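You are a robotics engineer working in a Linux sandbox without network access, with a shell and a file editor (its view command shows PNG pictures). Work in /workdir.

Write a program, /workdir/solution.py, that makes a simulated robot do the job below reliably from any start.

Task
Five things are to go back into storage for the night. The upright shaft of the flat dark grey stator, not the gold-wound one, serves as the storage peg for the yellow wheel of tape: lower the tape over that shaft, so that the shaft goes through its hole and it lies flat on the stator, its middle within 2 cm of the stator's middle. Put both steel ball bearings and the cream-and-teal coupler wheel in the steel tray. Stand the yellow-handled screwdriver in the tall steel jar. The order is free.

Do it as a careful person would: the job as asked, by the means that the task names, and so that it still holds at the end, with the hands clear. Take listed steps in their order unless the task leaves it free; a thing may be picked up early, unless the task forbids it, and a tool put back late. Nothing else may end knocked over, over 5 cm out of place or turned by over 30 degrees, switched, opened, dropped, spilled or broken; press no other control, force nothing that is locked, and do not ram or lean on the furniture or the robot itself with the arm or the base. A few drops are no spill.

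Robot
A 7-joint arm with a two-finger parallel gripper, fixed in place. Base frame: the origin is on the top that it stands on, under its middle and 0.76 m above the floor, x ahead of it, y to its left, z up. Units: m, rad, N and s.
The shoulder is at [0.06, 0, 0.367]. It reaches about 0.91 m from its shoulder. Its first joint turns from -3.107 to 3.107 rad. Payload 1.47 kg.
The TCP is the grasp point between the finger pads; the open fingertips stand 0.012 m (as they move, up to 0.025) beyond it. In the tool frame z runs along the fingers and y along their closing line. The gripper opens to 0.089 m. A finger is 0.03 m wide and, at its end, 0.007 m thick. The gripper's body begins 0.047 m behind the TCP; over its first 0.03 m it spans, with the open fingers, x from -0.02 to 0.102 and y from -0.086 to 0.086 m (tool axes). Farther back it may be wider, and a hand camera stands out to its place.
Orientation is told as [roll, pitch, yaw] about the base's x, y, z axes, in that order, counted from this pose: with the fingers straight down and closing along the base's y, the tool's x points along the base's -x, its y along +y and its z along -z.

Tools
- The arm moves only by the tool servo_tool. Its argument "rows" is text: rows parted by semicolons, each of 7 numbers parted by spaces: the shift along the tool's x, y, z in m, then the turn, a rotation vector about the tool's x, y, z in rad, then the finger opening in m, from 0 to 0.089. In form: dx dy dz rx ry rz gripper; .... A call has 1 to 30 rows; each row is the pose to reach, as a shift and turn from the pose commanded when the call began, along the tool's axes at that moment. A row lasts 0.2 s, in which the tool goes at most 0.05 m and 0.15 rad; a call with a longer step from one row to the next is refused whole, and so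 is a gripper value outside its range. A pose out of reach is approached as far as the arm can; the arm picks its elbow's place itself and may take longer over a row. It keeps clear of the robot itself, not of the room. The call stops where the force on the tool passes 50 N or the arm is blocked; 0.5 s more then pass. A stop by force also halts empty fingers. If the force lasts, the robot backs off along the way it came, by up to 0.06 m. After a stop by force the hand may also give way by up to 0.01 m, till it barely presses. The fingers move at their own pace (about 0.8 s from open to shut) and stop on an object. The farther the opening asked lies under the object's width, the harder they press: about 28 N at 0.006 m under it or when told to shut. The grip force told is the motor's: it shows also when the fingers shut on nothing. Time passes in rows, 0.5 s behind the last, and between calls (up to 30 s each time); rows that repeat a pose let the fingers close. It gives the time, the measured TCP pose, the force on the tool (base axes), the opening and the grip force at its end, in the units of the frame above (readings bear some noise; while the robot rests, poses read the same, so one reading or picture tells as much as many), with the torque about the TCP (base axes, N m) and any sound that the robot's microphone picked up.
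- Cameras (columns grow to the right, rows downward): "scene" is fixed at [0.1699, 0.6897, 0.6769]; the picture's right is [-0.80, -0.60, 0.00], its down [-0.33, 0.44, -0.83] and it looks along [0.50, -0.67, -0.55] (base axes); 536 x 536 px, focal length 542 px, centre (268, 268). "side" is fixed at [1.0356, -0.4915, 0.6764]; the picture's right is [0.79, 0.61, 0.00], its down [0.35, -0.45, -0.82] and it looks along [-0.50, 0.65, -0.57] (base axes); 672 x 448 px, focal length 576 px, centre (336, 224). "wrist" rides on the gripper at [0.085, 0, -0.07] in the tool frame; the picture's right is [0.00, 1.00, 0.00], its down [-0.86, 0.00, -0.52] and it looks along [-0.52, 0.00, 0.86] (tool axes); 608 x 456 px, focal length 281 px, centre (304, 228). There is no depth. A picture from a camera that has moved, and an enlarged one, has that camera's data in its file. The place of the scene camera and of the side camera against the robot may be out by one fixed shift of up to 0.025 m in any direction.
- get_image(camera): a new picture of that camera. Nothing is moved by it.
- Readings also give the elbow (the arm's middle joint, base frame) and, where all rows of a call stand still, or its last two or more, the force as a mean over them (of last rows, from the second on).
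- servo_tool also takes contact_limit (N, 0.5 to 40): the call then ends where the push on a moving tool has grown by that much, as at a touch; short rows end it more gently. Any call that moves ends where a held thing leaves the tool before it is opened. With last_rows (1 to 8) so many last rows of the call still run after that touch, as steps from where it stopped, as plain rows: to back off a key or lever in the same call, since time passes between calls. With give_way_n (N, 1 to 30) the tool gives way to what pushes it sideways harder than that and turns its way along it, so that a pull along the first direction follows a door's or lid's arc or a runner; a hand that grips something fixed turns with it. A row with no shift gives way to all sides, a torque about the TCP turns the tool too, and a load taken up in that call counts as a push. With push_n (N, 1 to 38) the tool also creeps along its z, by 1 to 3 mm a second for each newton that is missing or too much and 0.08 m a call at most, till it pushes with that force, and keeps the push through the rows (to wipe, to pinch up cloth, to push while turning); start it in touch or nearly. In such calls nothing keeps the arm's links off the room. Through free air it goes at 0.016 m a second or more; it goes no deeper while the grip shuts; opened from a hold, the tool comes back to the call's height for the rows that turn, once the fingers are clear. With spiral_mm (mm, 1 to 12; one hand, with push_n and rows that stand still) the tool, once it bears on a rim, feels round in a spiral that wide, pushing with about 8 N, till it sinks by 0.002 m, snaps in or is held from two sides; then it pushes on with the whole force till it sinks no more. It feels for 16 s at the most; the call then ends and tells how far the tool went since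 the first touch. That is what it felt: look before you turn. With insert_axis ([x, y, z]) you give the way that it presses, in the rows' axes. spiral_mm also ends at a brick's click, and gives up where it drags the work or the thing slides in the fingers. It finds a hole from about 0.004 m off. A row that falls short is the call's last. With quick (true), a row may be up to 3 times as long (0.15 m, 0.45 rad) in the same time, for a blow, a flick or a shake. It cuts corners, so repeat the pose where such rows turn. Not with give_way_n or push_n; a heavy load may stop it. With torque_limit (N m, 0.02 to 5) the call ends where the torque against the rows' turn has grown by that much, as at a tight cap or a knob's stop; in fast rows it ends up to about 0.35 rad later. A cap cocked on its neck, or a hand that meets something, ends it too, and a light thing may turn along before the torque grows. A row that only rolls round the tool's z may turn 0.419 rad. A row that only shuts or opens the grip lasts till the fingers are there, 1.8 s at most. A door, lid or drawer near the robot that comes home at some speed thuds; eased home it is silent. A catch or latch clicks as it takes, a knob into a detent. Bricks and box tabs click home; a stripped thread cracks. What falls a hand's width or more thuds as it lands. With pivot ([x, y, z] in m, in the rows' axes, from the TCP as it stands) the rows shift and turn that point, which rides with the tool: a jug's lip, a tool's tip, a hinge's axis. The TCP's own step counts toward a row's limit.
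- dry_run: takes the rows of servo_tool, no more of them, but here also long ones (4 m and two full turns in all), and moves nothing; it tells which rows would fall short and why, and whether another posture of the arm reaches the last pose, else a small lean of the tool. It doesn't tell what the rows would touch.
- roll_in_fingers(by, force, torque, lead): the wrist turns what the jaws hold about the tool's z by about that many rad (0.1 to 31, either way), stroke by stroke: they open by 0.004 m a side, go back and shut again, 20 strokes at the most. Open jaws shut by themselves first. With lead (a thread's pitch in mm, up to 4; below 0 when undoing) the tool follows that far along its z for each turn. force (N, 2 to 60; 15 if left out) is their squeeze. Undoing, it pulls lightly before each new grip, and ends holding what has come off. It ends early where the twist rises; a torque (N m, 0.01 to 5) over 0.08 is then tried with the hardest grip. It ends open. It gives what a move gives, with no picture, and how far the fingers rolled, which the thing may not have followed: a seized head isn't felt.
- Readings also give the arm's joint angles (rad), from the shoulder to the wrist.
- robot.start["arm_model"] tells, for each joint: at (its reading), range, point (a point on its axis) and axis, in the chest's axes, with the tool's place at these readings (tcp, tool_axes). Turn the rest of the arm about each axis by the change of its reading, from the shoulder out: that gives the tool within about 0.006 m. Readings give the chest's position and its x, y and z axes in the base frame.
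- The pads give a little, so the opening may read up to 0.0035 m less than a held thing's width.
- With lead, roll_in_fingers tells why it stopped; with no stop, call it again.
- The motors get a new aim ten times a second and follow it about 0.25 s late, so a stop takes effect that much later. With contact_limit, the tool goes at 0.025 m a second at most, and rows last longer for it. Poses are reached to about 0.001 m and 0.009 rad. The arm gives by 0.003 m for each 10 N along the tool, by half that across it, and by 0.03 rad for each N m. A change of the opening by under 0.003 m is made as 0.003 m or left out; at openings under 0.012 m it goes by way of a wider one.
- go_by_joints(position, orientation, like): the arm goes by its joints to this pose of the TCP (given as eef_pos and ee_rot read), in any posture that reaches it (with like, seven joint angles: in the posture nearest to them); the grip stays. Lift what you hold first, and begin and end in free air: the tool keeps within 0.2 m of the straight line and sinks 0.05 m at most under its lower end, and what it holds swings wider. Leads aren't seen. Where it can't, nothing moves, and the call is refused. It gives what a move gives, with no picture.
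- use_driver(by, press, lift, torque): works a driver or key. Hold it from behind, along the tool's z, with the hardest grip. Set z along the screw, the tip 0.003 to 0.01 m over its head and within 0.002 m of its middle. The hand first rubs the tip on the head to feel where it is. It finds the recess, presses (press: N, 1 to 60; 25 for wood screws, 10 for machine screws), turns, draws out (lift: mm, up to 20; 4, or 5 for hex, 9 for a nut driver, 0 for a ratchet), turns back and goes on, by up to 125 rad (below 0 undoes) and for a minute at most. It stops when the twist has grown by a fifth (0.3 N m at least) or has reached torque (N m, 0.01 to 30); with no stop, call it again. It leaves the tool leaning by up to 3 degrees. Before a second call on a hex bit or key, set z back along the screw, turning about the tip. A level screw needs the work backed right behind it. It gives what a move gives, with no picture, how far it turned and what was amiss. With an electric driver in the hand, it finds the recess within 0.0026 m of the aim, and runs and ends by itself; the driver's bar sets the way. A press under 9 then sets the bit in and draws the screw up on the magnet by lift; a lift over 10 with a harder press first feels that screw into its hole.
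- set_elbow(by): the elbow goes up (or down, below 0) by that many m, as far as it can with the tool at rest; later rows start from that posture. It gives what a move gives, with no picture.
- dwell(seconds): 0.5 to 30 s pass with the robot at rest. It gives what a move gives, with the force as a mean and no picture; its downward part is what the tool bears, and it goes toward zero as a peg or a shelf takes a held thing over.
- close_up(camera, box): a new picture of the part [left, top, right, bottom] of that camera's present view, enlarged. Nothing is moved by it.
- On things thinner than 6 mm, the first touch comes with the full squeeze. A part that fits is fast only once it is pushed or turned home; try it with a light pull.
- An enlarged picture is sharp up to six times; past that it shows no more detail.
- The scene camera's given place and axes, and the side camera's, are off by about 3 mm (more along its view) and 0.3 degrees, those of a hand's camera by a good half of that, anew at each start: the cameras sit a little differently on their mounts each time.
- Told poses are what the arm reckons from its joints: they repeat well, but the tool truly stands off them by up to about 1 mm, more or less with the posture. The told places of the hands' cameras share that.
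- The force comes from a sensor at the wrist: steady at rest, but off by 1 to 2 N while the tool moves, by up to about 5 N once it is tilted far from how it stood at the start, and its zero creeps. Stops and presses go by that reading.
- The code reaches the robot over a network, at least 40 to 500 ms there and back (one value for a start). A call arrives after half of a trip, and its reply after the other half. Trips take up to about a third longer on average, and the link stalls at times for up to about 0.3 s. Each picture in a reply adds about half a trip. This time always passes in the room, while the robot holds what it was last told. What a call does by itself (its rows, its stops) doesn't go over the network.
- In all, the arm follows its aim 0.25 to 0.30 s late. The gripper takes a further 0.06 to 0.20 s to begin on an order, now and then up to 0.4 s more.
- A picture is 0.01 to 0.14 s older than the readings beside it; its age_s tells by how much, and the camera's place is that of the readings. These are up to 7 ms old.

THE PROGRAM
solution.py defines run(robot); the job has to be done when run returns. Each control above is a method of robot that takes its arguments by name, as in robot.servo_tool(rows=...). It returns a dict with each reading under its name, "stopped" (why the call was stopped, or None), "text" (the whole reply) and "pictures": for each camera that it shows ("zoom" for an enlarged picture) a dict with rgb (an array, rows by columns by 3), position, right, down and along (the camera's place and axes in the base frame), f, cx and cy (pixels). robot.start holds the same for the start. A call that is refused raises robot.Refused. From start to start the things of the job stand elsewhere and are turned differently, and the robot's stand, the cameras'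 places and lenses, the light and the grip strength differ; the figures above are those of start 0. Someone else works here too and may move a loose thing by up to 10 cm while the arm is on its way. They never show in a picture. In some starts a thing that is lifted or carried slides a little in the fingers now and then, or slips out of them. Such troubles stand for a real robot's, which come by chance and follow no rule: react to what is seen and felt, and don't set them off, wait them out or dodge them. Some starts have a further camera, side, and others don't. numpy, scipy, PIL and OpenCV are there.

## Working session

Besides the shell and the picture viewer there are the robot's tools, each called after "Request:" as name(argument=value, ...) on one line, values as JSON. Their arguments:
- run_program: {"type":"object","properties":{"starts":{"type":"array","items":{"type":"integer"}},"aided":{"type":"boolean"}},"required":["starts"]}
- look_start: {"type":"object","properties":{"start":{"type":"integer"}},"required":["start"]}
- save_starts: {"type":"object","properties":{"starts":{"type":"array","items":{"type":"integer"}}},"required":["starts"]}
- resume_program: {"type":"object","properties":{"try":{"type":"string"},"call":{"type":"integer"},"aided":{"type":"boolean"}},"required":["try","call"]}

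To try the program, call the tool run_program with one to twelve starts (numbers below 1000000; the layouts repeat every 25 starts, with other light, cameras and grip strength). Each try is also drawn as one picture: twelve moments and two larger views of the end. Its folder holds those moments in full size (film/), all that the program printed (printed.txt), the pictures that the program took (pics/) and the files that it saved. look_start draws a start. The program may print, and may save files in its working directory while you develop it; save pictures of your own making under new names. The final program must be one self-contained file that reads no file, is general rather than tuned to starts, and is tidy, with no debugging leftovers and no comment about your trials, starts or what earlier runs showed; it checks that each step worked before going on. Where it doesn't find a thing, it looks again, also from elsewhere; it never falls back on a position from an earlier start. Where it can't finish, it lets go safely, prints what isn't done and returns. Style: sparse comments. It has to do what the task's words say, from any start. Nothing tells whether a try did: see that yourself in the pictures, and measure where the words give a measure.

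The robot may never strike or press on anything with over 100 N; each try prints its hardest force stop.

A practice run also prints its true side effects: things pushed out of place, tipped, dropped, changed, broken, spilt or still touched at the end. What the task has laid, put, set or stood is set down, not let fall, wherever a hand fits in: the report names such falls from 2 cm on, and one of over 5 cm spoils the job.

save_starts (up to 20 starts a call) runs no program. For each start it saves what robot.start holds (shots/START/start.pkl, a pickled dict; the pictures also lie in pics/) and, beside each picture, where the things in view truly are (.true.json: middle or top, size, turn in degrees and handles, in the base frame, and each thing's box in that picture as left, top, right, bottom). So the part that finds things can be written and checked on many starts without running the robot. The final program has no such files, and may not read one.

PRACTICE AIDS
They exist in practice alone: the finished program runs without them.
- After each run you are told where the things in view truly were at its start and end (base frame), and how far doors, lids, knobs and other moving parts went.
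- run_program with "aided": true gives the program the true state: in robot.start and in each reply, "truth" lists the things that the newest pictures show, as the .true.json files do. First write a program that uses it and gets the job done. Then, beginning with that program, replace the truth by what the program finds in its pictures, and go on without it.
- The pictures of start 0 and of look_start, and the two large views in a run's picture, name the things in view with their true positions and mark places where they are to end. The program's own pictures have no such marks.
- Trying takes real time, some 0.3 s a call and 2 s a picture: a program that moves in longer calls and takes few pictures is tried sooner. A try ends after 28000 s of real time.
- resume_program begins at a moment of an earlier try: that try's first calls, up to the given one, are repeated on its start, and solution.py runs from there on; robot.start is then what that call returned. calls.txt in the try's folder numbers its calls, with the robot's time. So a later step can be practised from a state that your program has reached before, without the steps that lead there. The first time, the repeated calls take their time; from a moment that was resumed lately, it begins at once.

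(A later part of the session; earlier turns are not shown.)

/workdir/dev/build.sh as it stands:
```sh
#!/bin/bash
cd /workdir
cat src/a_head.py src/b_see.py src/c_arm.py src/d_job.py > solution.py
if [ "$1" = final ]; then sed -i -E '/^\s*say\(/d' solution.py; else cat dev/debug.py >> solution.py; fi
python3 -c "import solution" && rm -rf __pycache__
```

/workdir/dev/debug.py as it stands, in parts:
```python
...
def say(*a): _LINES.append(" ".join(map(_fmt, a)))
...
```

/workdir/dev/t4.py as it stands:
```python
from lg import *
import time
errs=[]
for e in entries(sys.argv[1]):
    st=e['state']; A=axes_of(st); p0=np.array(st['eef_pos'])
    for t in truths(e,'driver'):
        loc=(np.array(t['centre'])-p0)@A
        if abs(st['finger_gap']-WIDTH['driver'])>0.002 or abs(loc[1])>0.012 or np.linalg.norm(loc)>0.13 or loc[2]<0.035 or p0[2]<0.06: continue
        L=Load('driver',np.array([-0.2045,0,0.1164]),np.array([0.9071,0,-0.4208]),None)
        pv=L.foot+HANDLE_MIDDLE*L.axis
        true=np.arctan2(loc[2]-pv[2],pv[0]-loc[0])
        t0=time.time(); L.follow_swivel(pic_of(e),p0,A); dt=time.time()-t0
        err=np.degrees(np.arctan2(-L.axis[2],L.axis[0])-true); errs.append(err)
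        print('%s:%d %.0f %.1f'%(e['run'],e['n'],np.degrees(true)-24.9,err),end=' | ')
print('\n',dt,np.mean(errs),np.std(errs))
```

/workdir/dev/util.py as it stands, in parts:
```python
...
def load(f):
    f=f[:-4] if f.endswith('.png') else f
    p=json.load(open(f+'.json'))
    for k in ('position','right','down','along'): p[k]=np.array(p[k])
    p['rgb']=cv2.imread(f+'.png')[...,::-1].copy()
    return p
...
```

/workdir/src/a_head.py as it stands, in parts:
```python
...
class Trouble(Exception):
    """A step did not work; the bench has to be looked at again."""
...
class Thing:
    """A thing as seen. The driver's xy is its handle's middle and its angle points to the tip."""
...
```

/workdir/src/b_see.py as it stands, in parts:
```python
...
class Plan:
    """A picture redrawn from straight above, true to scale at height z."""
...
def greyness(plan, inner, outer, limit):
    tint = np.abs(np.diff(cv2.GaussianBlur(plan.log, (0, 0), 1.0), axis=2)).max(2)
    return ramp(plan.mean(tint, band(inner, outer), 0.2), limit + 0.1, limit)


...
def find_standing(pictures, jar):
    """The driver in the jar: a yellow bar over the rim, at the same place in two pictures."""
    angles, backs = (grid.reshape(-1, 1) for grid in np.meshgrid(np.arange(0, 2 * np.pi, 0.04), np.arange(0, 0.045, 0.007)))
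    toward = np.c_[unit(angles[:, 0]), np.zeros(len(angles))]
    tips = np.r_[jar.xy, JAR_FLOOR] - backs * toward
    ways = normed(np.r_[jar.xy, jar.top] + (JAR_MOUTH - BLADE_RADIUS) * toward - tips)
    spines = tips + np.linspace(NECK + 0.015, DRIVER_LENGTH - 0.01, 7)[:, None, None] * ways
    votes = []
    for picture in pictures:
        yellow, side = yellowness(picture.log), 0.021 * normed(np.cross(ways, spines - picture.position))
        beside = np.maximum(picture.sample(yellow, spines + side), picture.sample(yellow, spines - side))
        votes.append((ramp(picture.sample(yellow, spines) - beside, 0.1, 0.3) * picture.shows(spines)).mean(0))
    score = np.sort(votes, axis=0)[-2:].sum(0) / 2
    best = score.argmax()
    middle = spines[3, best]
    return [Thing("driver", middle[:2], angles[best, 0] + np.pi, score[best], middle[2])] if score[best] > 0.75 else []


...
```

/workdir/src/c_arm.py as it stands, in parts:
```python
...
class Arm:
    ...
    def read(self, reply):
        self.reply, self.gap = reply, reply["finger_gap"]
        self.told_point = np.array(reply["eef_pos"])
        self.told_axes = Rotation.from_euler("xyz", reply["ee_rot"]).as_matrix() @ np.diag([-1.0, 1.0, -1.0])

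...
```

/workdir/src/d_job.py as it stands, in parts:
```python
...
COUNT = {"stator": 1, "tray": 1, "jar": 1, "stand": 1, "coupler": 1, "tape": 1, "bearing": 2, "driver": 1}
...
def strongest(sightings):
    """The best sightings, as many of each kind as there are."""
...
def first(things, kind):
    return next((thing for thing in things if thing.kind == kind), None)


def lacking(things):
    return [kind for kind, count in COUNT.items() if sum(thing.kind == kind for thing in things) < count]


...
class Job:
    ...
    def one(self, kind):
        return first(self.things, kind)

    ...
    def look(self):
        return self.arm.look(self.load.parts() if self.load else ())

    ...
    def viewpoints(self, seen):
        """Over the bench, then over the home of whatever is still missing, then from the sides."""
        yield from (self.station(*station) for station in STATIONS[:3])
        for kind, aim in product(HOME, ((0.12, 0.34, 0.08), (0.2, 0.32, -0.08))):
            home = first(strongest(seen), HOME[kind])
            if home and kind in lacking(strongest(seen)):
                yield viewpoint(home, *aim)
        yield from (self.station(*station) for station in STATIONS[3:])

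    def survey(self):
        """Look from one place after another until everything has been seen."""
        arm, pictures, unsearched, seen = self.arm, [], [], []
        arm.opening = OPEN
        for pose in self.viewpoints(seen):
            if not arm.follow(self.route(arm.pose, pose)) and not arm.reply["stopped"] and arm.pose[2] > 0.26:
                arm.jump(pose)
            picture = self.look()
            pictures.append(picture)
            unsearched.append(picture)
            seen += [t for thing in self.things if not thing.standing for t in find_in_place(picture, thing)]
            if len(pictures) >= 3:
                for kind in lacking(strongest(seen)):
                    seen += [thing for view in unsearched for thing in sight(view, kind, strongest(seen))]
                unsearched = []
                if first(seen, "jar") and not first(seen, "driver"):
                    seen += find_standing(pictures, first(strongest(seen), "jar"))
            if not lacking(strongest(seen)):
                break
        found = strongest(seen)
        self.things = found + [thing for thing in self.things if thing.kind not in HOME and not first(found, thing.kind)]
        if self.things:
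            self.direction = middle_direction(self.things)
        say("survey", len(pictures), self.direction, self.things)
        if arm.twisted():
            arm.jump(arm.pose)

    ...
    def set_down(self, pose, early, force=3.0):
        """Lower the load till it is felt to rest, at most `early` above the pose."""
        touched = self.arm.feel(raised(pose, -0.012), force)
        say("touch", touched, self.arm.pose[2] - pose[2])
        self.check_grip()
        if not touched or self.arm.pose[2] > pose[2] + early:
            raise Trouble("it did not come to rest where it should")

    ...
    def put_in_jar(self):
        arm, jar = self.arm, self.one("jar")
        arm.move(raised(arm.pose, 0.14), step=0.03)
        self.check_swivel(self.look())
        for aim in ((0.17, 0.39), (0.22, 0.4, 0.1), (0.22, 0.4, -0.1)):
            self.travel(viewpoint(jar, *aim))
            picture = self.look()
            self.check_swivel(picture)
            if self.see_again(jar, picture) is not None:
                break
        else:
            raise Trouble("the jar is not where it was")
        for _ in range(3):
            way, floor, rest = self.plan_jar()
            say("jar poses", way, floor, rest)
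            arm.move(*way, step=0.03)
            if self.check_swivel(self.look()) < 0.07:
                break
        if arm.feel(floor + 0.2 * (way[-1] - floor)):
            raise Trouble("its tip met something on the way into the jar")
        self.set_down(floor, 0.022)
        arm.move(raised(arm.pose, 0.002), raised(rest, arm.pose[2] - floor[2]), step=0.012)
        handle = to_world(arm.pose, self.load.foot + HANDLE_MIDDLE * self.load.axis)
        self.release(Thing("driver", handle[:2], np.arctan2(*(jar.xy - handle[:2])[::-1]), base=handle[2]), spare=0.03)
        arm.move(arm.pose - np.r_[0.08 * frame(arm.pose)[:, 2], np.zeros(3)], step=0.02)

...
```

```bash
cd /workdir/dev; python3 tr.py 013_17; grep -v '^ #' ../runs/013_start17/log.txt | tail -32 | cut -c1-480; grep -h swivel ../runs/013_*/log.txt
```

```text
013_start17
  #15 bearing HELD [0, 0, 22] tilt 0 z 0.005
  #18 bearing [0.685, 0.05, 0.005] yaw 91.0 tilt 0
  #32 bearing [0.441, 0.075, 0.005] yaw 122.0 tilt 0
  #47 bearing HELD [1, 0, 22] tilt 0 z 0.005
  #50 bearing HELD [1, -1, 22] tilt 0 z 0.051
  #55 bearing [0.728, -0.045, 0.009] yaw 82.0 tilt 0
  #65 bearing HELD [-1, 0, 22] tilt 0 z 0.005
  #68 bearing HELD [-1, 0, 22] tilt 6 z 0.052
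  #73 bearing [0.782, -0.083, 0.009] yaw 113.0 tilt 0
  #83 coupler HELD [-1, 0, 21] tilt 0 z 0.013
  #86 coupler HELD [-1, 0, 21] tilt 5 z 0.061
  #91 coupler [0.804, -0.038, 0.017] yaw -81.0 tilt 0
  #101 pe roll HELD [0, 0, 20] tilt 0 z 0.009
  #104 pe roll HELD [0, 0, 20] tilt 0 z 0.086
  #110 pe roll [0.541, 0.235, 0.034] yaw -16.0 tilt 0
  #124 wdriver HELD [-82, 1, 59] tilt 92 z 0.008
  #127 wdriver HELD [-82, 1, 59] tilt 92 z 0.194
  #129 wdriver [0.477, 0.015, 0.008] yaw 81.0 tilt 92
  #147 wdriver HELD [-82, 1, 59] tilt 92 z 0.008
  #150 wdriver HELD [-81, 0, 60] tilt 92 z 0.194
  #152 wdriver HELD [-80, 0, 63] tilt 159 z 0.291
  #155 wdriver HELD [-80, 1, 62] tilt 160 z 0.27
  #163 wdriver [0.872, 0.068, 0.114] yaw 84.0 tilt 143
touch True -0.0007
survey 3 0.1564 [stand(0.7345,0.2963 a0.00 s1.07 b0.000) tray(0.7707,-0.0572 a0.00 s1.02 b0.000) stator(0.5397,0.2332 a0.00 s1.00 b0.000) coupler(0.8035,-0.0375 a0.00 s0.99 b0.004) tape(0.5928,-0.0749 a0.00 s0.99 b0.000) bearing(0.7272,-0.0447 a0.00 s0.98 b0.004) driver(0.4663,-0.0452 a2.77 s0.96 b0.000) bearing(0.7816,-0.0821 a0.00 s0.96 b0.004) jar(0.8736,0.1086 a0.00 s0.95 b0.000)]
see tape(0.5928,-0.0749 a0.00 s0.99 b0.000) [tape(0.5928,-0.0735 a0.00 s0.99 b0.000)]
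grasp [0.5928, -0.0735, 0.0287, -0.137, 0.0, 0.0] 0.0715
load [0.0, 0.0, 0.0287] [0.0, 0.0, -1.0] True
see stator(0.5397,0.2332 a0.00 s1.00 b0.000) [stator(0.5406,0.2356 a0.00 s0.93 b0.000)]
touch True 0.0001
survey 5 0.1712 [stand(0.7345,0.2963 a0.00 s1.07 b0.000) tray(0.7664,-0.0584 a0.00 s1.03 b0.000) coupler(0.8034,-0.0378 a0.00 s0.99 b0.004) tape(0.5396,0.2354 a0.00 s0.99 b0.025) bearing(0.7274,-0.0461 a0.00 s0.98 b0.004) driver(0.4664,-0.0453 a2.77 s0.96 b0.000) bearing(0.7814,-0.0824 a0.00 s0.96 b0.004) stator(0.5405,0.2349 a0.00 s0.95 b0.000) jar(0.8759,0.1065 a0.00 s0.95 b0.000)]
see driver(0.4664,-0.0453 a2.77 s0.96 b0.000) [driver(0.4665,-0.0419 a2.80 s0.95 b0.000)]
grasp [0.4757, -0.0451, 0.0309, -0.3406, -0.4, 0.0] 0.0420
load [-0.2045, 0.0, 0.1164] [0.9071, -0.0, -0.4208] True
swivel 0.0400 [-0.2006, 0.0, 0.1244] [0.8896, 0.0, -0.4568]
TROUBLE driver stopped in row 7: the held thing left the tool; the commanded pose is now the measured one True
survey 5 0.1716 [stand(0.7345,0.2963 a0.00 s1.07 b0.000) tray(0.7654,-0.0586 a0.00 s1.03 b0.000) coupler(0.8036,-0.0377 a0.00 s0.99 b0.004) tape(0.5391,0.2354 a0.00 s0.99 b0.025) bearing(0.7267,-0.0461 a0.00 s0.98 b0.004) driver(0.5635,-0.0000 a2.97 s0.96 b0.000) bearing(0.7816,-0.0822 a0.00 s0.96 b0.004) stator(0.5399,0.2351 a0.00 s0.95 b0.000) jar(0.8757,0.1080 a0.00 s0.95 b0.000)]
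see driver(0.5635,-0.0000 a2.97 s0.96 b0.000) [driver(0.5630,0.0019 a2.97 s0.96 b0.000)]
grasp [0.5726, 0.0002, 0.0309, -0.1676, -0.4, 0.0] 0.0420
load [-0.2045, 0.0, 0.1164] [0.9071, -0.0, -0.4208] True
swivel 0.0200 [-0.2026, 0.0, 0.1204] [0.8985, 0.0, -0.4389]
swivel 0.0200 [-0.2006, 0.0, 0.1244] [0.8896, 0.0, -0.4568]
see jar(0.8757,0.1080 a0.00 s0.95 b0.000) [jar(0.8764,0.1085 a0.00 s0.96 b0.000)]
jar poses [[0.8519, 0.0293, 0.363, 0.1064, 1.1273, 0.3894]] [0.8533, 0.0493, 0.224, 0.1064, 1.1273, 0.3894] [0.8512, 0.0179, 0.201, 0.2089, 1.1804, 0.6411]
swivel 0.0000 [-0.2006, 0.0, 0.1244] [0.8896, 0.0, -0.4568]
touch True 0.0011
survey 5 0.1713 [stand(0.7345,0.2963 a0.00 s1.07 b0.000) tray(0.7659,-0.0587 a0.00 s1.03 b0.000) coupler(0.8034,-0.0378 a0.00 s0.99 b0.004) bearing(0.7271,-0.0460 a0.00 s0.99 b0.004) tape(0.5394,0.2353 a0.00 s0.99 b0.025) bearing(0.7815,-0.0824 a0.00 s0.96 b0.004) stator(0.5404,0.2349 a0.00 s0.96 b0.000) jar(0.8753,0.1076 a0.00 s0.92 b0.000) driver(0.9026,-0.0391 a1.71 s0.82 b0.000)]
TROUBLE driver there is no room to grip it True
survey 5 0.1713 [stand(0.7345,0.2963 a0.00 s1.07 b0.000) tray(0.7661,-0.0584 a0.00 s1.03 b0.000) coupler(0.8035,-0.0378 a0.00 s0.99 b0.004) tape(0.5394,0.2353 a0.00 s0.99 b0.025) bearing(0.7267,-0.0457 a0.00 s0.99 b0.004) bearing(0.7816,-0.0825 a0.00 s0.96 b0.004) stator(0.5403,0.2350 a0.00 s0.96 b0.000) jar(0.8755,0.1075 a0.00 s0.88 b0.000) driver(0.9025,-0.0390 a1.71 s0.79 b0.000)]
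TROUBLE driver there is no room to grip it True
survey 5 0.1711 [stand(0.7345,0.2963 a0.00 s1.07 b0.000) tray(0.7662,-0.0583 a0.00 s1.03 b0.000) coupler(0.8036,-0.0379 a0.00 s0.99 b0.004) tape(0.5397,0.2353 a0.00 s0.99 b0.025) bearing(0.7268,-0.0456 a0.00 s0.99 b0.004) bearing(0.7816,-0.0825 a0.00 s0.96 b0.004) stator(0.5409,0.2355 a0.00 s0.93 b0.000) jar(0.8754,0.1071 a0.00 s0.90 b0.000) driver(0.9031,-0.0386 a1.72 s0.78 b0.000)]
TROUBLE driver there is no room to grip it True
survey 5 0.1711 [stand(0.7345,0.2963 a0.00 s1.07 b0.000) tray(0.7663,-0.0584 a0.00 s1.03 b0.000) coupler(0.8036,-0.0380 a0.00 s0.99 b0.004) bearing(0.7271,-0.0458 a0.00 s0.99 b0.004) tape(0.5399,0.2355 a0.00 s0.98 b0.025) bearing(0.7816,-0.0826 a0.00 s0.96 b0.004) jar(0.8753,0.1073 a0.00 s0.89 b0.000) stator(0.5412,0.2358 a0.00 s0.84 b0.000) driver(0.9026,-0.0381 a1.72 s0.80 b0.000)]
TROUBLE driver there is no room to grip it True
survey 5 0.1711 [stand(0.7349,0.2963 a0.00 s1.07 b0.000) tray(0.7665,-0.0588 a0.00 s1.03 b0.000) coupler(0.8038,-0.0379 a0.00 s0.99 b0.004) tape(0.5400,0.2355 a0.00 s0.99 b0.025) bearing(0.7270,-0.0461 a0.00 s0.98 b0.004) bearing(0.7818,-0.0825 a0.00 s0.97 b0.004) jar(0.8755,0.1079 a0.00 s0.88 b0.000) driver(0.9030,-0.0389 a1.71 s0.79 b0.000) stator(0.5413,0.2355 a0.00 s0.78 b0.000)]
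swivel 0.0200 [-0.2063, 0.0, 0.1123] [0.9154, 0.0, -0.4026]
swivel 0.0000 [-0.2063, 0.0, 0.1123] [0.9154, 0.0, -0.4026]
swivel 0.0200 [-0.2081, 0.0, 0.1082] [0.9232, 0.0, -0.3842]
swivel 0.2400 [-0.1763, 0.0, 0.162] [0.7811, 0.0, -0.6244]
swivel 0.0000 [-0.1763, 0.0, 0.162] [0.7811, 0.0, -0.6244]
swivel 0.0000 [-0.1763, 0.0, 0.162] [0.7811, 0.0, -0.6244]
swivel 0.0400 [-0.2006, 0.0, 0.1244] [0.8896, 0.0, -0.4568]
swivel 0.0400 [-0.1963, 0.0, 0.1323] [0.8706, 0.0, -0.492]
swivel 0.0200 [-0.1985, 0.0, 0.1284] [0.8803, 0.0, -0.4745]
swivel 0.0200 [-0.2063, 0.0, 0.1123] [0.9154, 0.0, -0.4026]
swivel 0.0000 [-0.2063, 0.0, 0.1123] [0.9154, 0.0, -0.4026]
swivel 0.0400 [-0.2026, 0.0, 0.1204] [0.8985, 0.0, -0.4389]
swivel 0.0200 [-0.2026, 0.0, 0.1204] [0.8985, 0.0, -0.4389]
swivel 0.0200 [-0.2006, 0.0, 0.1244] [0.8896, 0.0, -0.4568]
swivel 0.0200 [-0.2026, 0.0, 0.1204] [0.8985, 0.0, -0.4389]
swivel 0.0400 [-0.2006, 0.0, 0.1244] [0.8896, 0.0, -0.4568]
swivel 0.0200 [-0.2026, 0.0, 0.1204] [0.8985, 0.0, -0.4389]
swivel 0.0200 [-0.2006, 0.0, 0.1244] [0.8896, 0.0, -0.4568]
swivel 0.0000 [-0.2006, 0.0, 0.1244] [0.8896, 0.0, -0.4568]
```

```bash
cd /workdir; python3 - <<'EOF'
p='src/d_job.py'; s=open(p).read()
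def rep(a,b):
    global s
    assert s.count(a)==1,(s.count(a),a)
    s=s.replace(a,b)
rep('''def lacking(things):
    return [kind for kind, count in COUNT.items() if sum(thing.kind == kind for thing in things) < count]
''','''def lacking(sightings):
    """Kinds not yet seen for sure. A driver that stands in the jar can look faintly like a lying one."""
    sure = [thing.kind for thing in strongest(sightings) if thing.kind != "driver" or thing.score > 0.9]
    return [kind for kind, count in COUNT.items() if sure.count(kind) < count]
''')
s=s.replace("lacking(strongest(seen))","lacking(seen)")
rep('''if first(seen, "jar") and not first(seen, "driver"):''','''if first(seen, "jar") and "driver" in lacking(seen):''')
rep('''        self.set_down(floor, 0.022)
''','''        self.set_down(floor, 0.022)
        if not steel_below(self.look(), jar):
            raise Trouble("its tip is not in the jar")
''')
open(p,'w').write(s)
p='src/b_see.py'; s=open(p).read()
rep('''    return [Thing("driver", middle[:2], angles[best, 0] + np.pi, score[best], middle[2])] if score[best] > 0.75 else []
''','''    return [Thing("driver", middle[:2], angles[best, 0] + np.pi, 1.0, middle[2])] if score[best] > 0.75 else []


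def steel_below(picture, jar):
    """Whether what shows of the jar's mouth between the fingers is the grey of its inside."""
    grey = greyness(Plan(picture, jar.top, jar.xy, 0.05, 0.002), 0.01, 0.04, 0.18)
    say("steel", float(grey[len(grey) // 2, len(grey) // 2]))
    return grey[len(grey) // 2, len(grey) // 2] > 0.3
''')
open(p,'w').write(s)
EOF
dev/build.sh
```

```text
(no output)
```

Request:
run_program(starts=[18,19,20,21,22,23,24], aided=true)

```text
start 18: the program ran to its end; ended at 270 s after 117 calls; force stops 0; side effects: none; picture: runs/014_start18/film.png
truly, at the start (base frame, m): insulating tape roll middle [0.514, 0.093, 0.009], turned 90.0 degrees; half-stripped stator middle [0.49, 0.284, 0.013], turned 8.0 degrees; ball bearing middle [0.482, 0.169, 0.005], turned -169.0 degrees; steel parts tray middle [0.732, -0.025, 0.018], turned 98.0 degrees; ball bearing middle [0.441, -0.086, 0.005], turned 5.0 degrees; mixer coupler middle [0.562, -0.074, 0.013], turned 121.0 degrees; yellow screwdriver middle [0.333, 0.036, 0.008], turned 70.0 degrees; steel mixer jar middle [0.853, 0.151, 0.061], turned 90.0 degrees; blue pipe stand middle [0.762, 0.353, 0.049], turned 167.0 degrees; test probe middle [0.366, 0.168, 0.003], turned 90.0 degrees
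truly, at the end (base frame, m): insulating tape roll middle [0.491, 0.284, 0.034], turned 93.0 degrees; half-stripped stator middle [0.49, 0.284, 0.013], turned 8.0 degrees; ball bearing middle [0.725, -0.051, 0.009], turned -166.0 degrees; steel parts tray middle [0.732, -0.025, 0.018], turned 98.0 degrees; ball bearing middle [0.679, -0.006, 0.009], turned -1.0 degrees; mixer coupler middle [0.776, -0.001, 0.017], turned 164.0 degrees; yellow screwdriver middle [0.849, 0.111, 0.112], turned 113.0 degrees; steel mixer jar middle [0.853, 0.151, 0.061], turned 90.0 degrees; blue pipe stand middle [0.762, 0.353, 0.049], turned 167.0 degrees; 128 mm rewound stator middle [0.76, 0.348, 0.132], turned 167.0 degrees; rotor shell middle [0.76, 0.348, 0.122], turned 167.0 degrees; blue motor shaft middle [0.549, 0.415, 0.077], turned to -0.0 degrees (shut 0.0, open 360.0); stator shaft middle [0.49, 0.284, 0.046], slid to 0.0 (shut 0.0, open 0.01); 124 mm rewound stator middle [0.415, 0.576, 0.263], turned 0.0 degrees; brown motor shaft middle [0.666, 0.535, 0.08], turned to -0.0 degrees (shut 0.0, open 360.0); marker cap middle [0.598, 0.291, 0.006], turned -45.0 degrees
truly, parts that move: stator shaft slides from 0 (shut) to 10 (open) mm: 0 at the start, 0 to 0 on the way, 0 at the end; blue motor shaft turns from 0 (shut) to 360 (open) degrees: -0 at the start, -0 to -0 on the way, -0 at the end; brown motor shaft turns from 0 (shut) to 360 (open) degrees: -0 at the start, -0 to -0 on the way, -0 at the end

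start 19: the program ran to its end; ended at 247 s after 113 calls; force stops 0; side effects: none; picture: runs/014_start19/film.png
truly, at the start (base frame, m): insulating tape roll middle [0.629, 0.11, 0.009], turned 91.0 degrees; half-stripped stator middle [0.49, 0.284, 0.013], turned 8.0 degrees; ball bearing middle [0.557, 0.104, 0.005], turned -48.0 degrees; steel parts tray middle [0.731, -0.021, 0.018], turned 88.0 degrees; ball bearing middle [0.278, 0.188, 0.005], turned -55.0 degrees; mixer coupler middle [0.542, -0.003, 0.013], turned -66.0 degrees; yellow screwdriver middle [0.333, 0.036, 0.008], turned 70.0 degrees; steel mixer jar middle [0.818, 0.146, 0.061], turned -175.0 degrees; blue pipe stand middle [0.685, 0.338, 0.048], turned 0.0 degrees; split pin packet middle [0.4, 0.574, 0.278], turned 20.0 degrees; 130 mm rewound stator middle [0.284, 0.58, 0.338], turned 0.0 degrees; 130 mm burnt stator middle [0.284, 0.58, 0.312], turned 46.0 degrees; 124 mm rewound stator middle [0.415, 0.576, 0.263], turned 0.0 degrees; 130 mm old stator middle [0.283, 0.581, 0.287], turned 10.0 degrees; 130 mm old stator middle [0.283, 0.58, 0.262], turned -133.0 degrees; 124 mm burnt stator middle [0.414, 0.576, 0.237], turned -17.0 degrees
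truly, at the end (base frame, m): insulating tape roll middle [0.488, 0.286, 0.034], turned 90.0 degrees; half-stripped stator middle [0.49, 0.284, 0.013], turned 8.0 degrees; ball bearing middle [0.675, -0.04, 0.009], turned -47.0 degrees; steel parts tray middle [0.731, -0.021, 0.018], turned 88.0 degrees; ball bearing middle [0.716, 0.009, 0.009], turned -48.0 degrees; mixer coupler middle [0.762, -0.037, 0.017], turned -19.0 degrees; yellow screwdriver middle [0.81, 0.105, 0.113], turned 87.0 degrees; steel mixer jar middle [0.818, 0.146, 0.061], turned -175.0 degrees; blue pipe stand middle [0.685, 0.338, 0.048], turned 0.0 degrees; 128 mm rewound stator middle [0.685, 0.344, 0.131], turned 0.0 degrees; rotor shell middle [0.685, 0.344, 0.12], turned 0.0 degrees; blue motor shaft middle [0.549, 0.415, 0.077], turned to -0.0 degrees (shut 0.0, open 360.0); 124 mm rewound stator middle [0.415, 0.576, 0.263], turned 0.0 degrees; stator shaft middle [0.49, 0.284, 0.046], slid to 0.0 (shut 0.0, open 0.01); split pin packet middle [0.4, 0.574, 0.278], turned 20.0 degrees; brown motor shaft middle [0.666, 0.535, 0.08], turned to -0.0 degrees (shut 0.0, open 360.0)
truly, parts that move: stator shaft slides from 0 (shut) to 10 (open) mm: 0 at the start, 0 to 0 on the way, 0 at the end; blue motor shaft turns from 0 (shut) to 360 (open) degrees: -0 at the start, -0 to -0 on the way, -0 at the end; brown motor shaft turns from 0 (shut) to 360 (open) degrees: -0 at the start, -0 to -0 on the way, -0 at the end

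start 20: the program ran to its end; ended at 208 s after 110 calls; force stops 0; side effects: none; picture: runs/014_start20/film.png
truly, at the start (base frame, m): insulating tape roll middle [0.649, 0.177, 0.009], turned 37.0 degrees; half-stripped stator middle [0.49, 0.284, 0.013], turned 8.0 degrees; ball bearing middle [0.453, 0.16, 0.005], turned 61.0 degrees; steel parts tray middle [0.72, -0.01, 0.018], turned 90.0 degrees; ball bearing middle [0.517, 0.076, 0.005], turned -158.0 degrees; mixer coupler middle [0.533, -0.08, 0.013], turned -57.0 degrees; yellow screwdriver middle [0.333, 0.036, 0.008], turned 70.0 degrees; steel mixer jar middle [0.854, 0.173, 0.061], turned -152.0 degrees; blue pipe stand middle [0.685, 0.338, 0.048], turned 0.0 degrees
truly, at the end (base frame, m): insulating tape roll middle [0.492, 0.286, 0.034], turned 60.0 degrees; half-stripped stator middle [0.49, 0.284, 0.013], turned 8.0 degrees; ball bearing middle [0.666, 0.017, 0.009], turned 59.0 degrees; steel parts tray middle [0.72, -0.01, 0.018], turned 90.0 degrees; ball bearing middle [0.706, -0.035, 0.009], turned -153.0 degrees; mixer coupler middle [0.766, 0.0, 0.017], turned -51.0 degrees; yellow screwdriver middle [0.85, 0.134, 0.113], turned 87.0 degrees; steel mixer jar middle [0.854, 0.173, 0.061], turned -152.0 degrees; blue pipe stand middle [0.685, 0.338, 0.048], turned 0.0 degrees; stator shaft middle [0.49, 0.284, 0.046], slid to 0.0 (shut 0.0, open 0.01); test probe middle [0.366, 0.168, 0.003], turned 90.0 degrees; test probe middle [0.373, 0.188, 0.003], turned 90.0 degrees; 128 mm rewound stator middle [0.685, 0.344, 0.131], turned 0.0 degrees; rotor shell middle [0.685, 0.344, 0.12], turned 0.0 degrees; test lead middle [0.319, 0.298, 0.03];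 test lead middle [0.31, 0.288, 0.028]
truly, parts that move: stator shaft slides from 0 (shut) to 10 (open) mm: 0 at the start, 0 to 0 on the way, 0 at the end; blue motor shaft turns from 0 (shut) to 360 (open) degrees: -0 at the start, -0 to -0 on the way, -0 at the end

start 21: the program ran to its end; ended at 240 s after 119 calls; force stops 0; side effects: none; picture: runs/014_start21/film.png
truly, at the start (base frame, m): insulating tape roll middle [0.612, 0.11, 0.009], turned 153.0 degrees; half-stripped stator middle [0.59, 0.284, 0.013], turned 8.0 degrees; ball bearing middle [0.6, -0.007, 0.005], turned 168.0 degrees; steel parts tray middle [0.82, -0.01, 0.018], turned 90.0 degrees; ball bearing middle [0.772, 0.173, 0.005], turned 79.0 degrees; mixer coupler middle [0.65, -0.089, 0.013], turned 171.0 degrees; yellow screwdriver middle [0.433, 0.036, 0.008], turned 70.0 degrees; steel mixer jar middle [0.915, 0.142, 0.061], turned 91.0 degrees; blue pipe stand middle [0.822, 0.355, 0.048], turned 89.0 degrees
truly, at the end (base frame, m): insulating tape roll middle [0.591, 0.281, 0.034], turned 155.0 degrees; half-stripped stator middle [0.59, 0.284, 0.013], turned 8.0 degrees; ball bearing middle [0.807, -0.035, 0.009], turned 163.0 degrees; steel parts tray middle [0.82, -0.01, 0.018], turned 90.0 degrees; ball bearing middle [0.766, 0.015, 0.009], turned 78.0 degrees; mixer coupler middle [0.863, 0.011, 0.017], turned 158.0 degrees; yellow screwdriver middle [0.912, 0.102, 0.112], turned 92.0 degrees; steel mixer jar middle [0.915, 0.142, 0.061], turned 91.0 degrees; blue pipe stand middle [0.822, 0.355, 0.048], turned 89.0 degrees; 128 mm rewound stator middle [0.816, 0.355, 0.131], turned 89.0 degrees; rotor shell middle [0.816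, 0.355, 0.12], turned 89.0 degrees; blue motor shaft middle [0.649, 0.415, 0.077], turned to -0.0 degrees (shut 0.0, open 360.0); stator shaft middle [0.59, 0.284, 0.046], slid to 0.0 (shut 0.0, open 0.01); 124 mm rewound stator middle [0.515, 0.576, 0.263], turned 0.0 degrees; split pin packet middle [0.5, 0.574, 0.278], turned 20.0 degrees; test bulb middle [0.51, 0.464, 0.1], turned 12.0 degrees
truly, parts that move: stator shaft slides from 0 (shut) to 10 (open) mm: 0 at the start, 0 to 0 on the way, 0 at the end; sound bar power key slides from 0 (shut) to 2 (open) mm: -0 at the start, -0 to -0 on the way, -0 at the end; blue motor shaft turns from 0 (shut) to 360 (open) degrees: -0 at the start, -0 to -0 on the way, -0 at the end

start 22: the program ran to its end; ended at 249 s after 109 calls; force stops 0; side effects: none; picture: runs/014_start22/film.png
truly, at the start (base frame, m): insulating tape roll middle [0.619, 0.205, 0.009], turned -91.0 degrees; half-stripped stator middle [0.49, 0.284, 0.013], turned 8.0 degrees; ball bearing middle [0.549, 0.002, 0.005], turned -102.0 degrees; steel parts tray middle [0.72, -0.01, 0.018], turned 90.0 degrees; ball bearing middle [0.43, 0.11, 0.005], turned 0.0 degrees; mixer coupler middle [0.655, 0.115, 0.013], turned 101.0 degrees; yellow screwdriver middle [0.333, 0.036, 0.008], turned 70.0 degrees; steel mixer jar middle [0.849, 0.156, 0.061], turned -104.0 degrees; blue pipe stand middle [0.685, 0.338, 0.048], turned 0.0 degrees
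truly, at the end (base frame, m): insulating tape roll middle [0.491, 0.285, 0.034], turned -90.0 degrees; half-stripped stator middle [0.49, 0.284, 0.013], turned 8.0 degrees; ball bearing middle [0.664, 0.004, 0.009], turned -103.0 degrees; steel parts tray middle [0.72, -0.01, 0.018], turned 90.0 degrees; ball bearing middle [0.719, -0.033, 0.009], turned -2.0 degrees; mixer coupler middle [0.763, 0.022, 0.017], turned 110.0 degrees; yellow screwdriver middle [0.842, 0.116, 0.113], turned 87.0 degrees; steel mixer jar middle [0.849, 0.156, 0.061], turned -104.0 degrees; blue pipe stand middle [0.685, 0.338, 0.048], turned 0.0 degrees; stator shaft middle [0.49, 0.284, 0.046], slid to 0.0 (shut 0.0, open 0.01); test probe middle [0.366, 0.168, 0.003], turned 90.0 degrees; test probe middle [0.373, 0.188, 0.003], turned 90.0 degrees; 128 mm rewound stator middle [0.685, 0.344, 0.131], turned 0.0 degrees; rotor shell middle [0.685, 0.344, 0.12], turned 0.0 degrees; test lead middle [0.319, 0.298, 0.03]; test lead middle [0.31, 0.288, 0.028]
truly, parts that move: stator shaft slides from 0 (shut) to 10 (open) mm: 0 at the start, 0 to 0 on the way, 0 at the end; blue motor shaft turns from 0 (shut) to 360 (open) degrees: -0 at the start, -0 to -0 on the way, -0 at the end

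start 23: the program ran to its end; ended at 239 s after 117 calls; force stops 0; side effects: none; picture: runs/014_start23/film.png
truly, at the start (base frame, m): insulating tape roll middle [0.682, 0.128, 0.009], turned 166.0 degrees; half-stripped stator middle [0.54, 0.284, 0.013], turned 8.0 degrees; ball bearing middle [0.509, 0.141, 0.005], turned -175.0 degrees; steel parts tray middle [0.77, -0.01, 0.018], turned 90.0 degrees; ball bearing middle [0.282, 0.136, 0.005], turned -156.0 degrees; mixer coupler middle [0.595, 0.018, 0.013], turned 101.0 degrees; yellow screwdriver middle [0.383, 0.036, 0.008], turned 70.0 degrees; steel mixer jar middle [0.869, 0.15, 0.061], turned 169.0 degrees; blue pipe stand middle [0.735, 0.338, 0.048], turned 0.0 degrees; test probe middle [0.416, 0.168, 0.003], turned 90.0 degrees; test probe middle [0.423, 0.188, 0.003], turned 90.0 degrees; test lead middle [0.36, 0.288, 0.028]; test lead middle [0.369, 0.298, 0.03]; stator shaft middle [0.54, 0.284, 0.046], slid to 0.0 (shut 0.0, open 0.01); slot paper offcut middle [0.291, 0.268, 0.0], its own corners [[0.28, 0.248, 0.0], [0.312, 0.276, 0.0], [0.301, 0.288, 0.0], [0.27, 0.26, 0.0]], 100% lying open; sound bar power key middle [0.273, 0.341, 0.05], slid to -0.0 (shut 0.0, open 0.002)
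truly, at the end (base frame, m): insulating tape roll middle [0.54, 0.284, 0.034], turned 163.0 degrees; half-stripped stator middle [0.54, 0.284, 0.013], turned 8.0 degrees; ball bearing middle [0.758, 0.014, 0.009], turned -175.0 degrees; steel parts tray middle [0.77, -0.01, 0.018], turned 90.0 degrees; ball bearing middle [0.719, -0.036, 0.009], turned -157.0 degrees; mixer coupler middle [0.816, -0.031, 0.017], turned 110.0 degrees; yellow screwdriver middle [0.868, 0.11, 0.113], turned 87.0 degrees; steel mixer jar middle [0.869, 0.15, 0.061], turned 169.0 degrees; blue pipe stand middle [0.735, 0.338, 0.048], turned 0.0 degrees; 128 mm rewound stator middle [0.735, 0.344, 0.131], turned 0.0 degrees; rotor shell middle [0.735, 0.344, 0.12], turned 0.0 degrees; blue motor shaft middle [0.599, 0.415, 0.077], turned to -0.0 degrees (shut 0.0, open 360.0); stator shaft middle [0.54, 0.284, 0.046], slid to 0.0 (shut 0.0, open 0.01); 124 mm rewound stator middle [0.465, 0.576, 0.263], turned 0.0 degrees; split pin packet middle [0.45, 0.574, 0.278], turned 20.0 degrees; 124 mm burnt stator middle [0.464, 0.576, 0.237], turned -17.0 degrees
truly, parts that move: stator shaft slides from 0 (shut) to 10 (open) mm: 0 at the start, 0 to 0 on the way, 0 at the end; sound bar power key slides from 0 (shut) to 2 (open) mm: -0 at the start, -0 to -0 on the way, -0 at the end; blue motor shaft turns from 0 (shut) to 360 (open) degrees: -0 at the start, -0 to -0 on the way, -0 at the end; brown motor shaft turns from 0 (shut) to 360 (open) degrees: -0 at the start, -0 to -0 on the way, -0 at the end

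start 24: the program ran to its end; ended at 235 s after 111 calls; force stops 0; side effects: none; picture: runs/014_start24/film.png
truly, at the start (base frame, m): insulating tape roll middle [0.736, 0.126, 0.009], turned -46.0 degrees; half-stripped stator middle [0.59, 0.284, 0.013], turned 8.0 degrees; ball bearing middle [0.65, 0.019, 0.005], turned 2.0 degrees; steel parts tray middle [0.82, -0.01, 0.018], turned 90.0 degrees; ball bearing middle [0.662, 0.163, 0.005], turned 49.0 degrees; mixer coupler middle [0.621, -0.05, 0.013], turned 26.0 degrees; yellow screwdriver middle [0.433, 0.036, 0.008], turned 70.0 degrees; steel mixer jar middle [0.84, 0.148, 0.062], turned 0.0 degrees; blue pipe stand middle [0.832, 0.353, 0.049], turned 93.0 degrees; 130 mm rewound stator middle [0.384, 0.58, 0.338], turned 0.0 degrees; split pin packet middle [0.5, 0.574, 0.278], turned 20.0 degrees; 130 mm burnt stator middle [0.384, 0.58, 0.312], turned 46.0 degrees; 124 mm rewound stator middle [0.515, 0.576, 0.263], turned 0.0 degrees; 130 mm old stator middle [0.383, 0.581, 0.287], turned 10.0 degrees; test bulb middle [0.51, 0.464, 0.1], turned 12.0 degrees; 124 mm burnt stator middle [0.514, 0.576, 0.237], turned -17.0 degrees
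truly, at the end (base frame, m): insulating tape roll middle [0.591, 0.284, 0.034], turned -45.0 degrees; half-stripped stator middle [0.59, 0.284, 0.013], turned 8.0 degrees; ball bearing middle [0.756, 0.018, 0.009], turned -10.0 degrees; steel parts tray middle [0.82, -0.01, 0.018], turned 90.0 degrees; ball bearing middle [0.781, -0.032, 0.009], turned 49.0 degrees; mixer coupler middle [0.844, 0.001, 0.017], turned 23.0 degrees; yellow screwdriver middle [0.837, 0.106, 0.113], turned 70.0 degrees; steel mixer jar middle [0.84, 0.148, 0.062], turned 0.0 degrees; blue pipe stand middle [0.832, 0.353, 0.049], turned 93.0 degrees; 128 mm rewound stator middle [0.825, 0.353, 0.132], turned 93.0 degrees; blue motor shaft middle [0.649, 0.415, 0.077], turned to -0.0 degrees (shut 0.0, open 360.0); rotor shell middle [0.825, 0.353, 0.121], turned 93.0 degrees; stator shaft middle [0.59, 0.284, 0.046], slid to -0.0 (shut 0.0, open 0.01); 124 mm rewound stator middle [0.515, 0.576, 0.263], turned 0.0 degrees; split pin packet middle [0.5, 0.574, 0.278], turned 20.0 degrees; test bulb middle [0.51, 0.464, 0.1], turned 12.0 degrees
truly, parts that move: sound bar power key slides from 0 (shut) to 2 (open) mm: -0 at the start, -0 to -0 on the way, -0 at the end; stator shaft slides from 0 (shut) to 10 (open) mm: 0 at the start, 0 to 0 on the way, -0 at the end; blue motor shaft turns from 0 (shut) to 360 (open) degrees: -0 at the start, -0 to -0 on the way, -0 at the end
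```

```bash
cd /workdir/dev; grep -h steel ../runs/014_*/log.txt | tr '\n' ' '; echo; for d in ../runs/01[34]_*; do echo -n "$(basename $d): "; grep -o '^survey [0-9]*' $d/log.txt | cut -c8- | tr '\n' ' '; grep '^touch' $d/log.txt | cut -c7- | tr '\n' ' '; echo; done; python3 t4.py '01[34]*' | tail -1
```

```text
steel 1.0000 steel 1.0000 steel 1.0000 steel 1.0000 steel 1.0000 steel 1.0000 steel 1.0000 
013_start10: 3 3 3 2 3 5 True 0.0004 True 0.0001 True -0.0013 True 0.0001 True 0.0003 
013_start12: 3 3 3 3 3 6 5 True 0.0003 True -0.0002 True 0.0001 True -0.0006 True 0.0011 
013_start14: 3 3 3 3 2 5 6 True -0.0001 True 0.0002 True 0.0022 True 0.0000 True 0.0033 
013_start15: 3 2 2 2 2 3 True -0.0001 True -0.0003 True 0.0002 True 0.0000 True -0.0004 
013_start16: 3 3 3 2 5 5 True 0.0005 True 0.0001 True -0.0002 True -0.0002 True -0.0009 
013_start17: 3 3 3 3 3 3 5 5 5 5 5 5 5 True 0.0005 True -0.0002 True -0.0007 True 0.0001 True 0.0011 
014_start18: 3 3 3 3 5 5 True -0.0004 True 0.0005 True -0.0004 True -0.0005 True 0.0034 
014_start19: 3 3 3 3 3 5 True 0.0006 True -0.0007 True 0.0006 True -0.0005 True -0.0008 
014_start20: 3 3 3 3 3 3 True 0.0006 True -0.0003 True 0.0000 True -0.0003 True -0.0002 
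014_start21: 3 3 3 3 5 6 True 0.0003 True 0.0004 True -0.0002 True -0.0007 True 0.0017 
014_start22: 3 3 3 3 3 3 True 0.0000 True 0.0002 True 0.0002 True -0.0004 True -0.0014 
014_start23: 3 3 3 3 5 5 True -0.0001 True 0.0004 True -0.0004 True -0.0002 True 0.0013 
014_start24: 3 2 2 2 5 5 True 0.0001 True 0.0003 True 0.0003 True 0.0002 True 0.0022 
 0.06318783760070801 0.6066336728608771 1.7959498817187947
```

View /workdir/runs/014_start21/film.png

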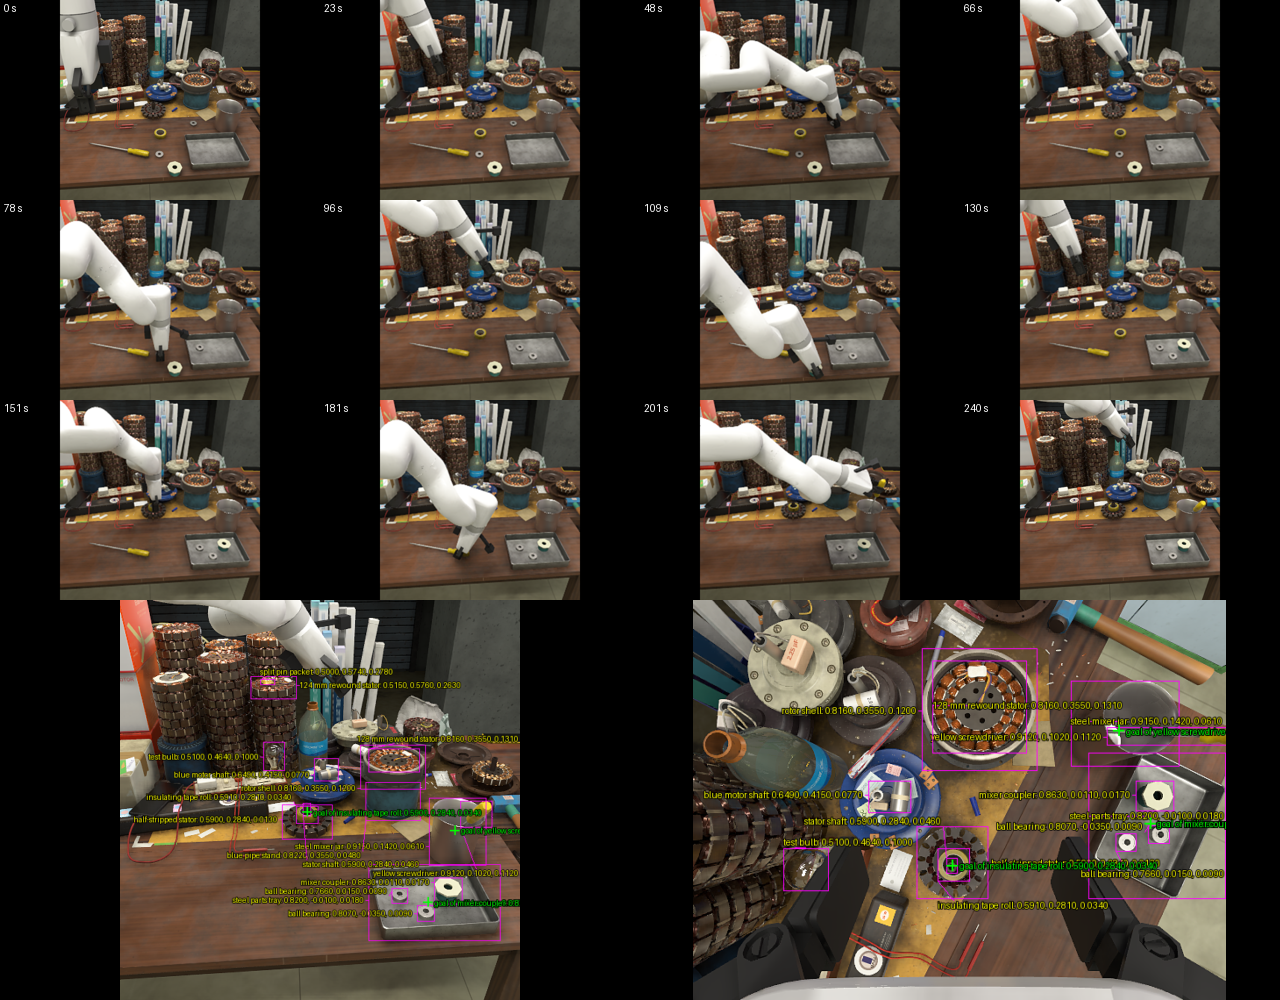

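```bash
cd /workdir; ls runs/014_start21 runs/014_start21/film; python3 -c "
import json
t=json.load(open('shots/21/pics/000_scene.true.json')); print({k:(v if k!='things' else len(v)) for k,v in t.items()})"; head -c 600 runs/014_start21/calls.txt
```

```text
runs/014_start21:
calls.txt
film
film.png
log.pkl
log.txt
pics
printed.txt
solution.py

runs/014_start21/film:
00_0s.png
01_23s.png
02_48s.png
03_66s.png
04_78s.png
05_96s.png
06_109s.png
07_130s.png
08_151s.png
09_181s.png
10_201s.png
11_240s.png
{'time_s': 0.0, 'things': 9}
1 6.6 s servo_tool
2 10.7 s go_by_joints
3 10.9 s get_image
4 18.2 s servo_tool
5 18.4 s get_image
6 20.7 s servo_tool
7 20.9 s get_image
8 23.2 s servo_tool
9 23.4 s get_image
10 43.1 s servo_tool
11 43.4 s get_image
12 44.9 s servo_tool
13 48.3 s servo_tool
14 49.7 s servo_tool
15 49.9 s get_image
16 51.3 s servo_tool
17 53.8 s servo_tool
18 54.0 s get_image
19 57.8 s servo_tool
20 58.9 s servo_tool
21 60.2 s servo_tool
22 62.8 s servo_tool
23 63.0 s get_image
24 65.8 s servo_tool
25 66.0 s get_image
26 68.8 s servo_tool
27 69.0 s get_image
28 72.7 s servo_tool
29 72.9 s get_image
30 74.5 s 
```

```bash
cd /workdir; python3 -c "
import cv2
im=cv2.imread('start0/pics/000_side.png'); print(im.shape); cv2.imwrite('v/a.png',cv2.resize(im,None,fx=2.4,fy=2.4,interpolation=cv2.INTER_CUBIC))"; sed -n 8,14p runs/014_start21/log.txt | cut -c1-300
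```

```text
(448, 672, 3)
 #8 servo t 23.2000 [0.4741 0.0710 0.3603] F [0.2000 0.5000 -0.6000] gap 0.0887 0N q [-0.5, -0.5, 0.6, 2.4, 0.4, 0.9, -0.3] ez 0.65 
 #9 get_image wrist 
survey 3 0.1697 [stand(0.8177,0.3557 a0.00 s1.07 b0.000) stator(0.5928,0.2821 a0.00 s1.02 b0.000) tray(0.8204,-0.0089 a0.00 s1.00 b0.000) bearing(0.7739,0.1728 a0.00 s0.99 b0.000) bearing(0.6013,-0.0067 a0.00 s0.99 b0.000) tape(0.6134,0.1100 a0.00 s0.99 b0.000) coupler(0.6512,-0.0879 a0.00 s0.99 b0.
 #10 servo t 43.1000 [0.7684 0.1710 0.1296] F [0.0000 0.6000 -0.2000] gap 0.0887 0N q [-0.1, 1.1, 0.5, 1.2, -0.5, 0.8, 0.2] ez 0.47 
 #11 get_image wrist 
see bearing(0.7739,0.1728 a0.00 s0.99 b0.000) [bearing(0.7742,0.1730 a0.00 s0.99 b0.000)]
grasp [0.769, 0.1711, 0.0296, 0.3376, 0.24, 0.0] 0.0515
```

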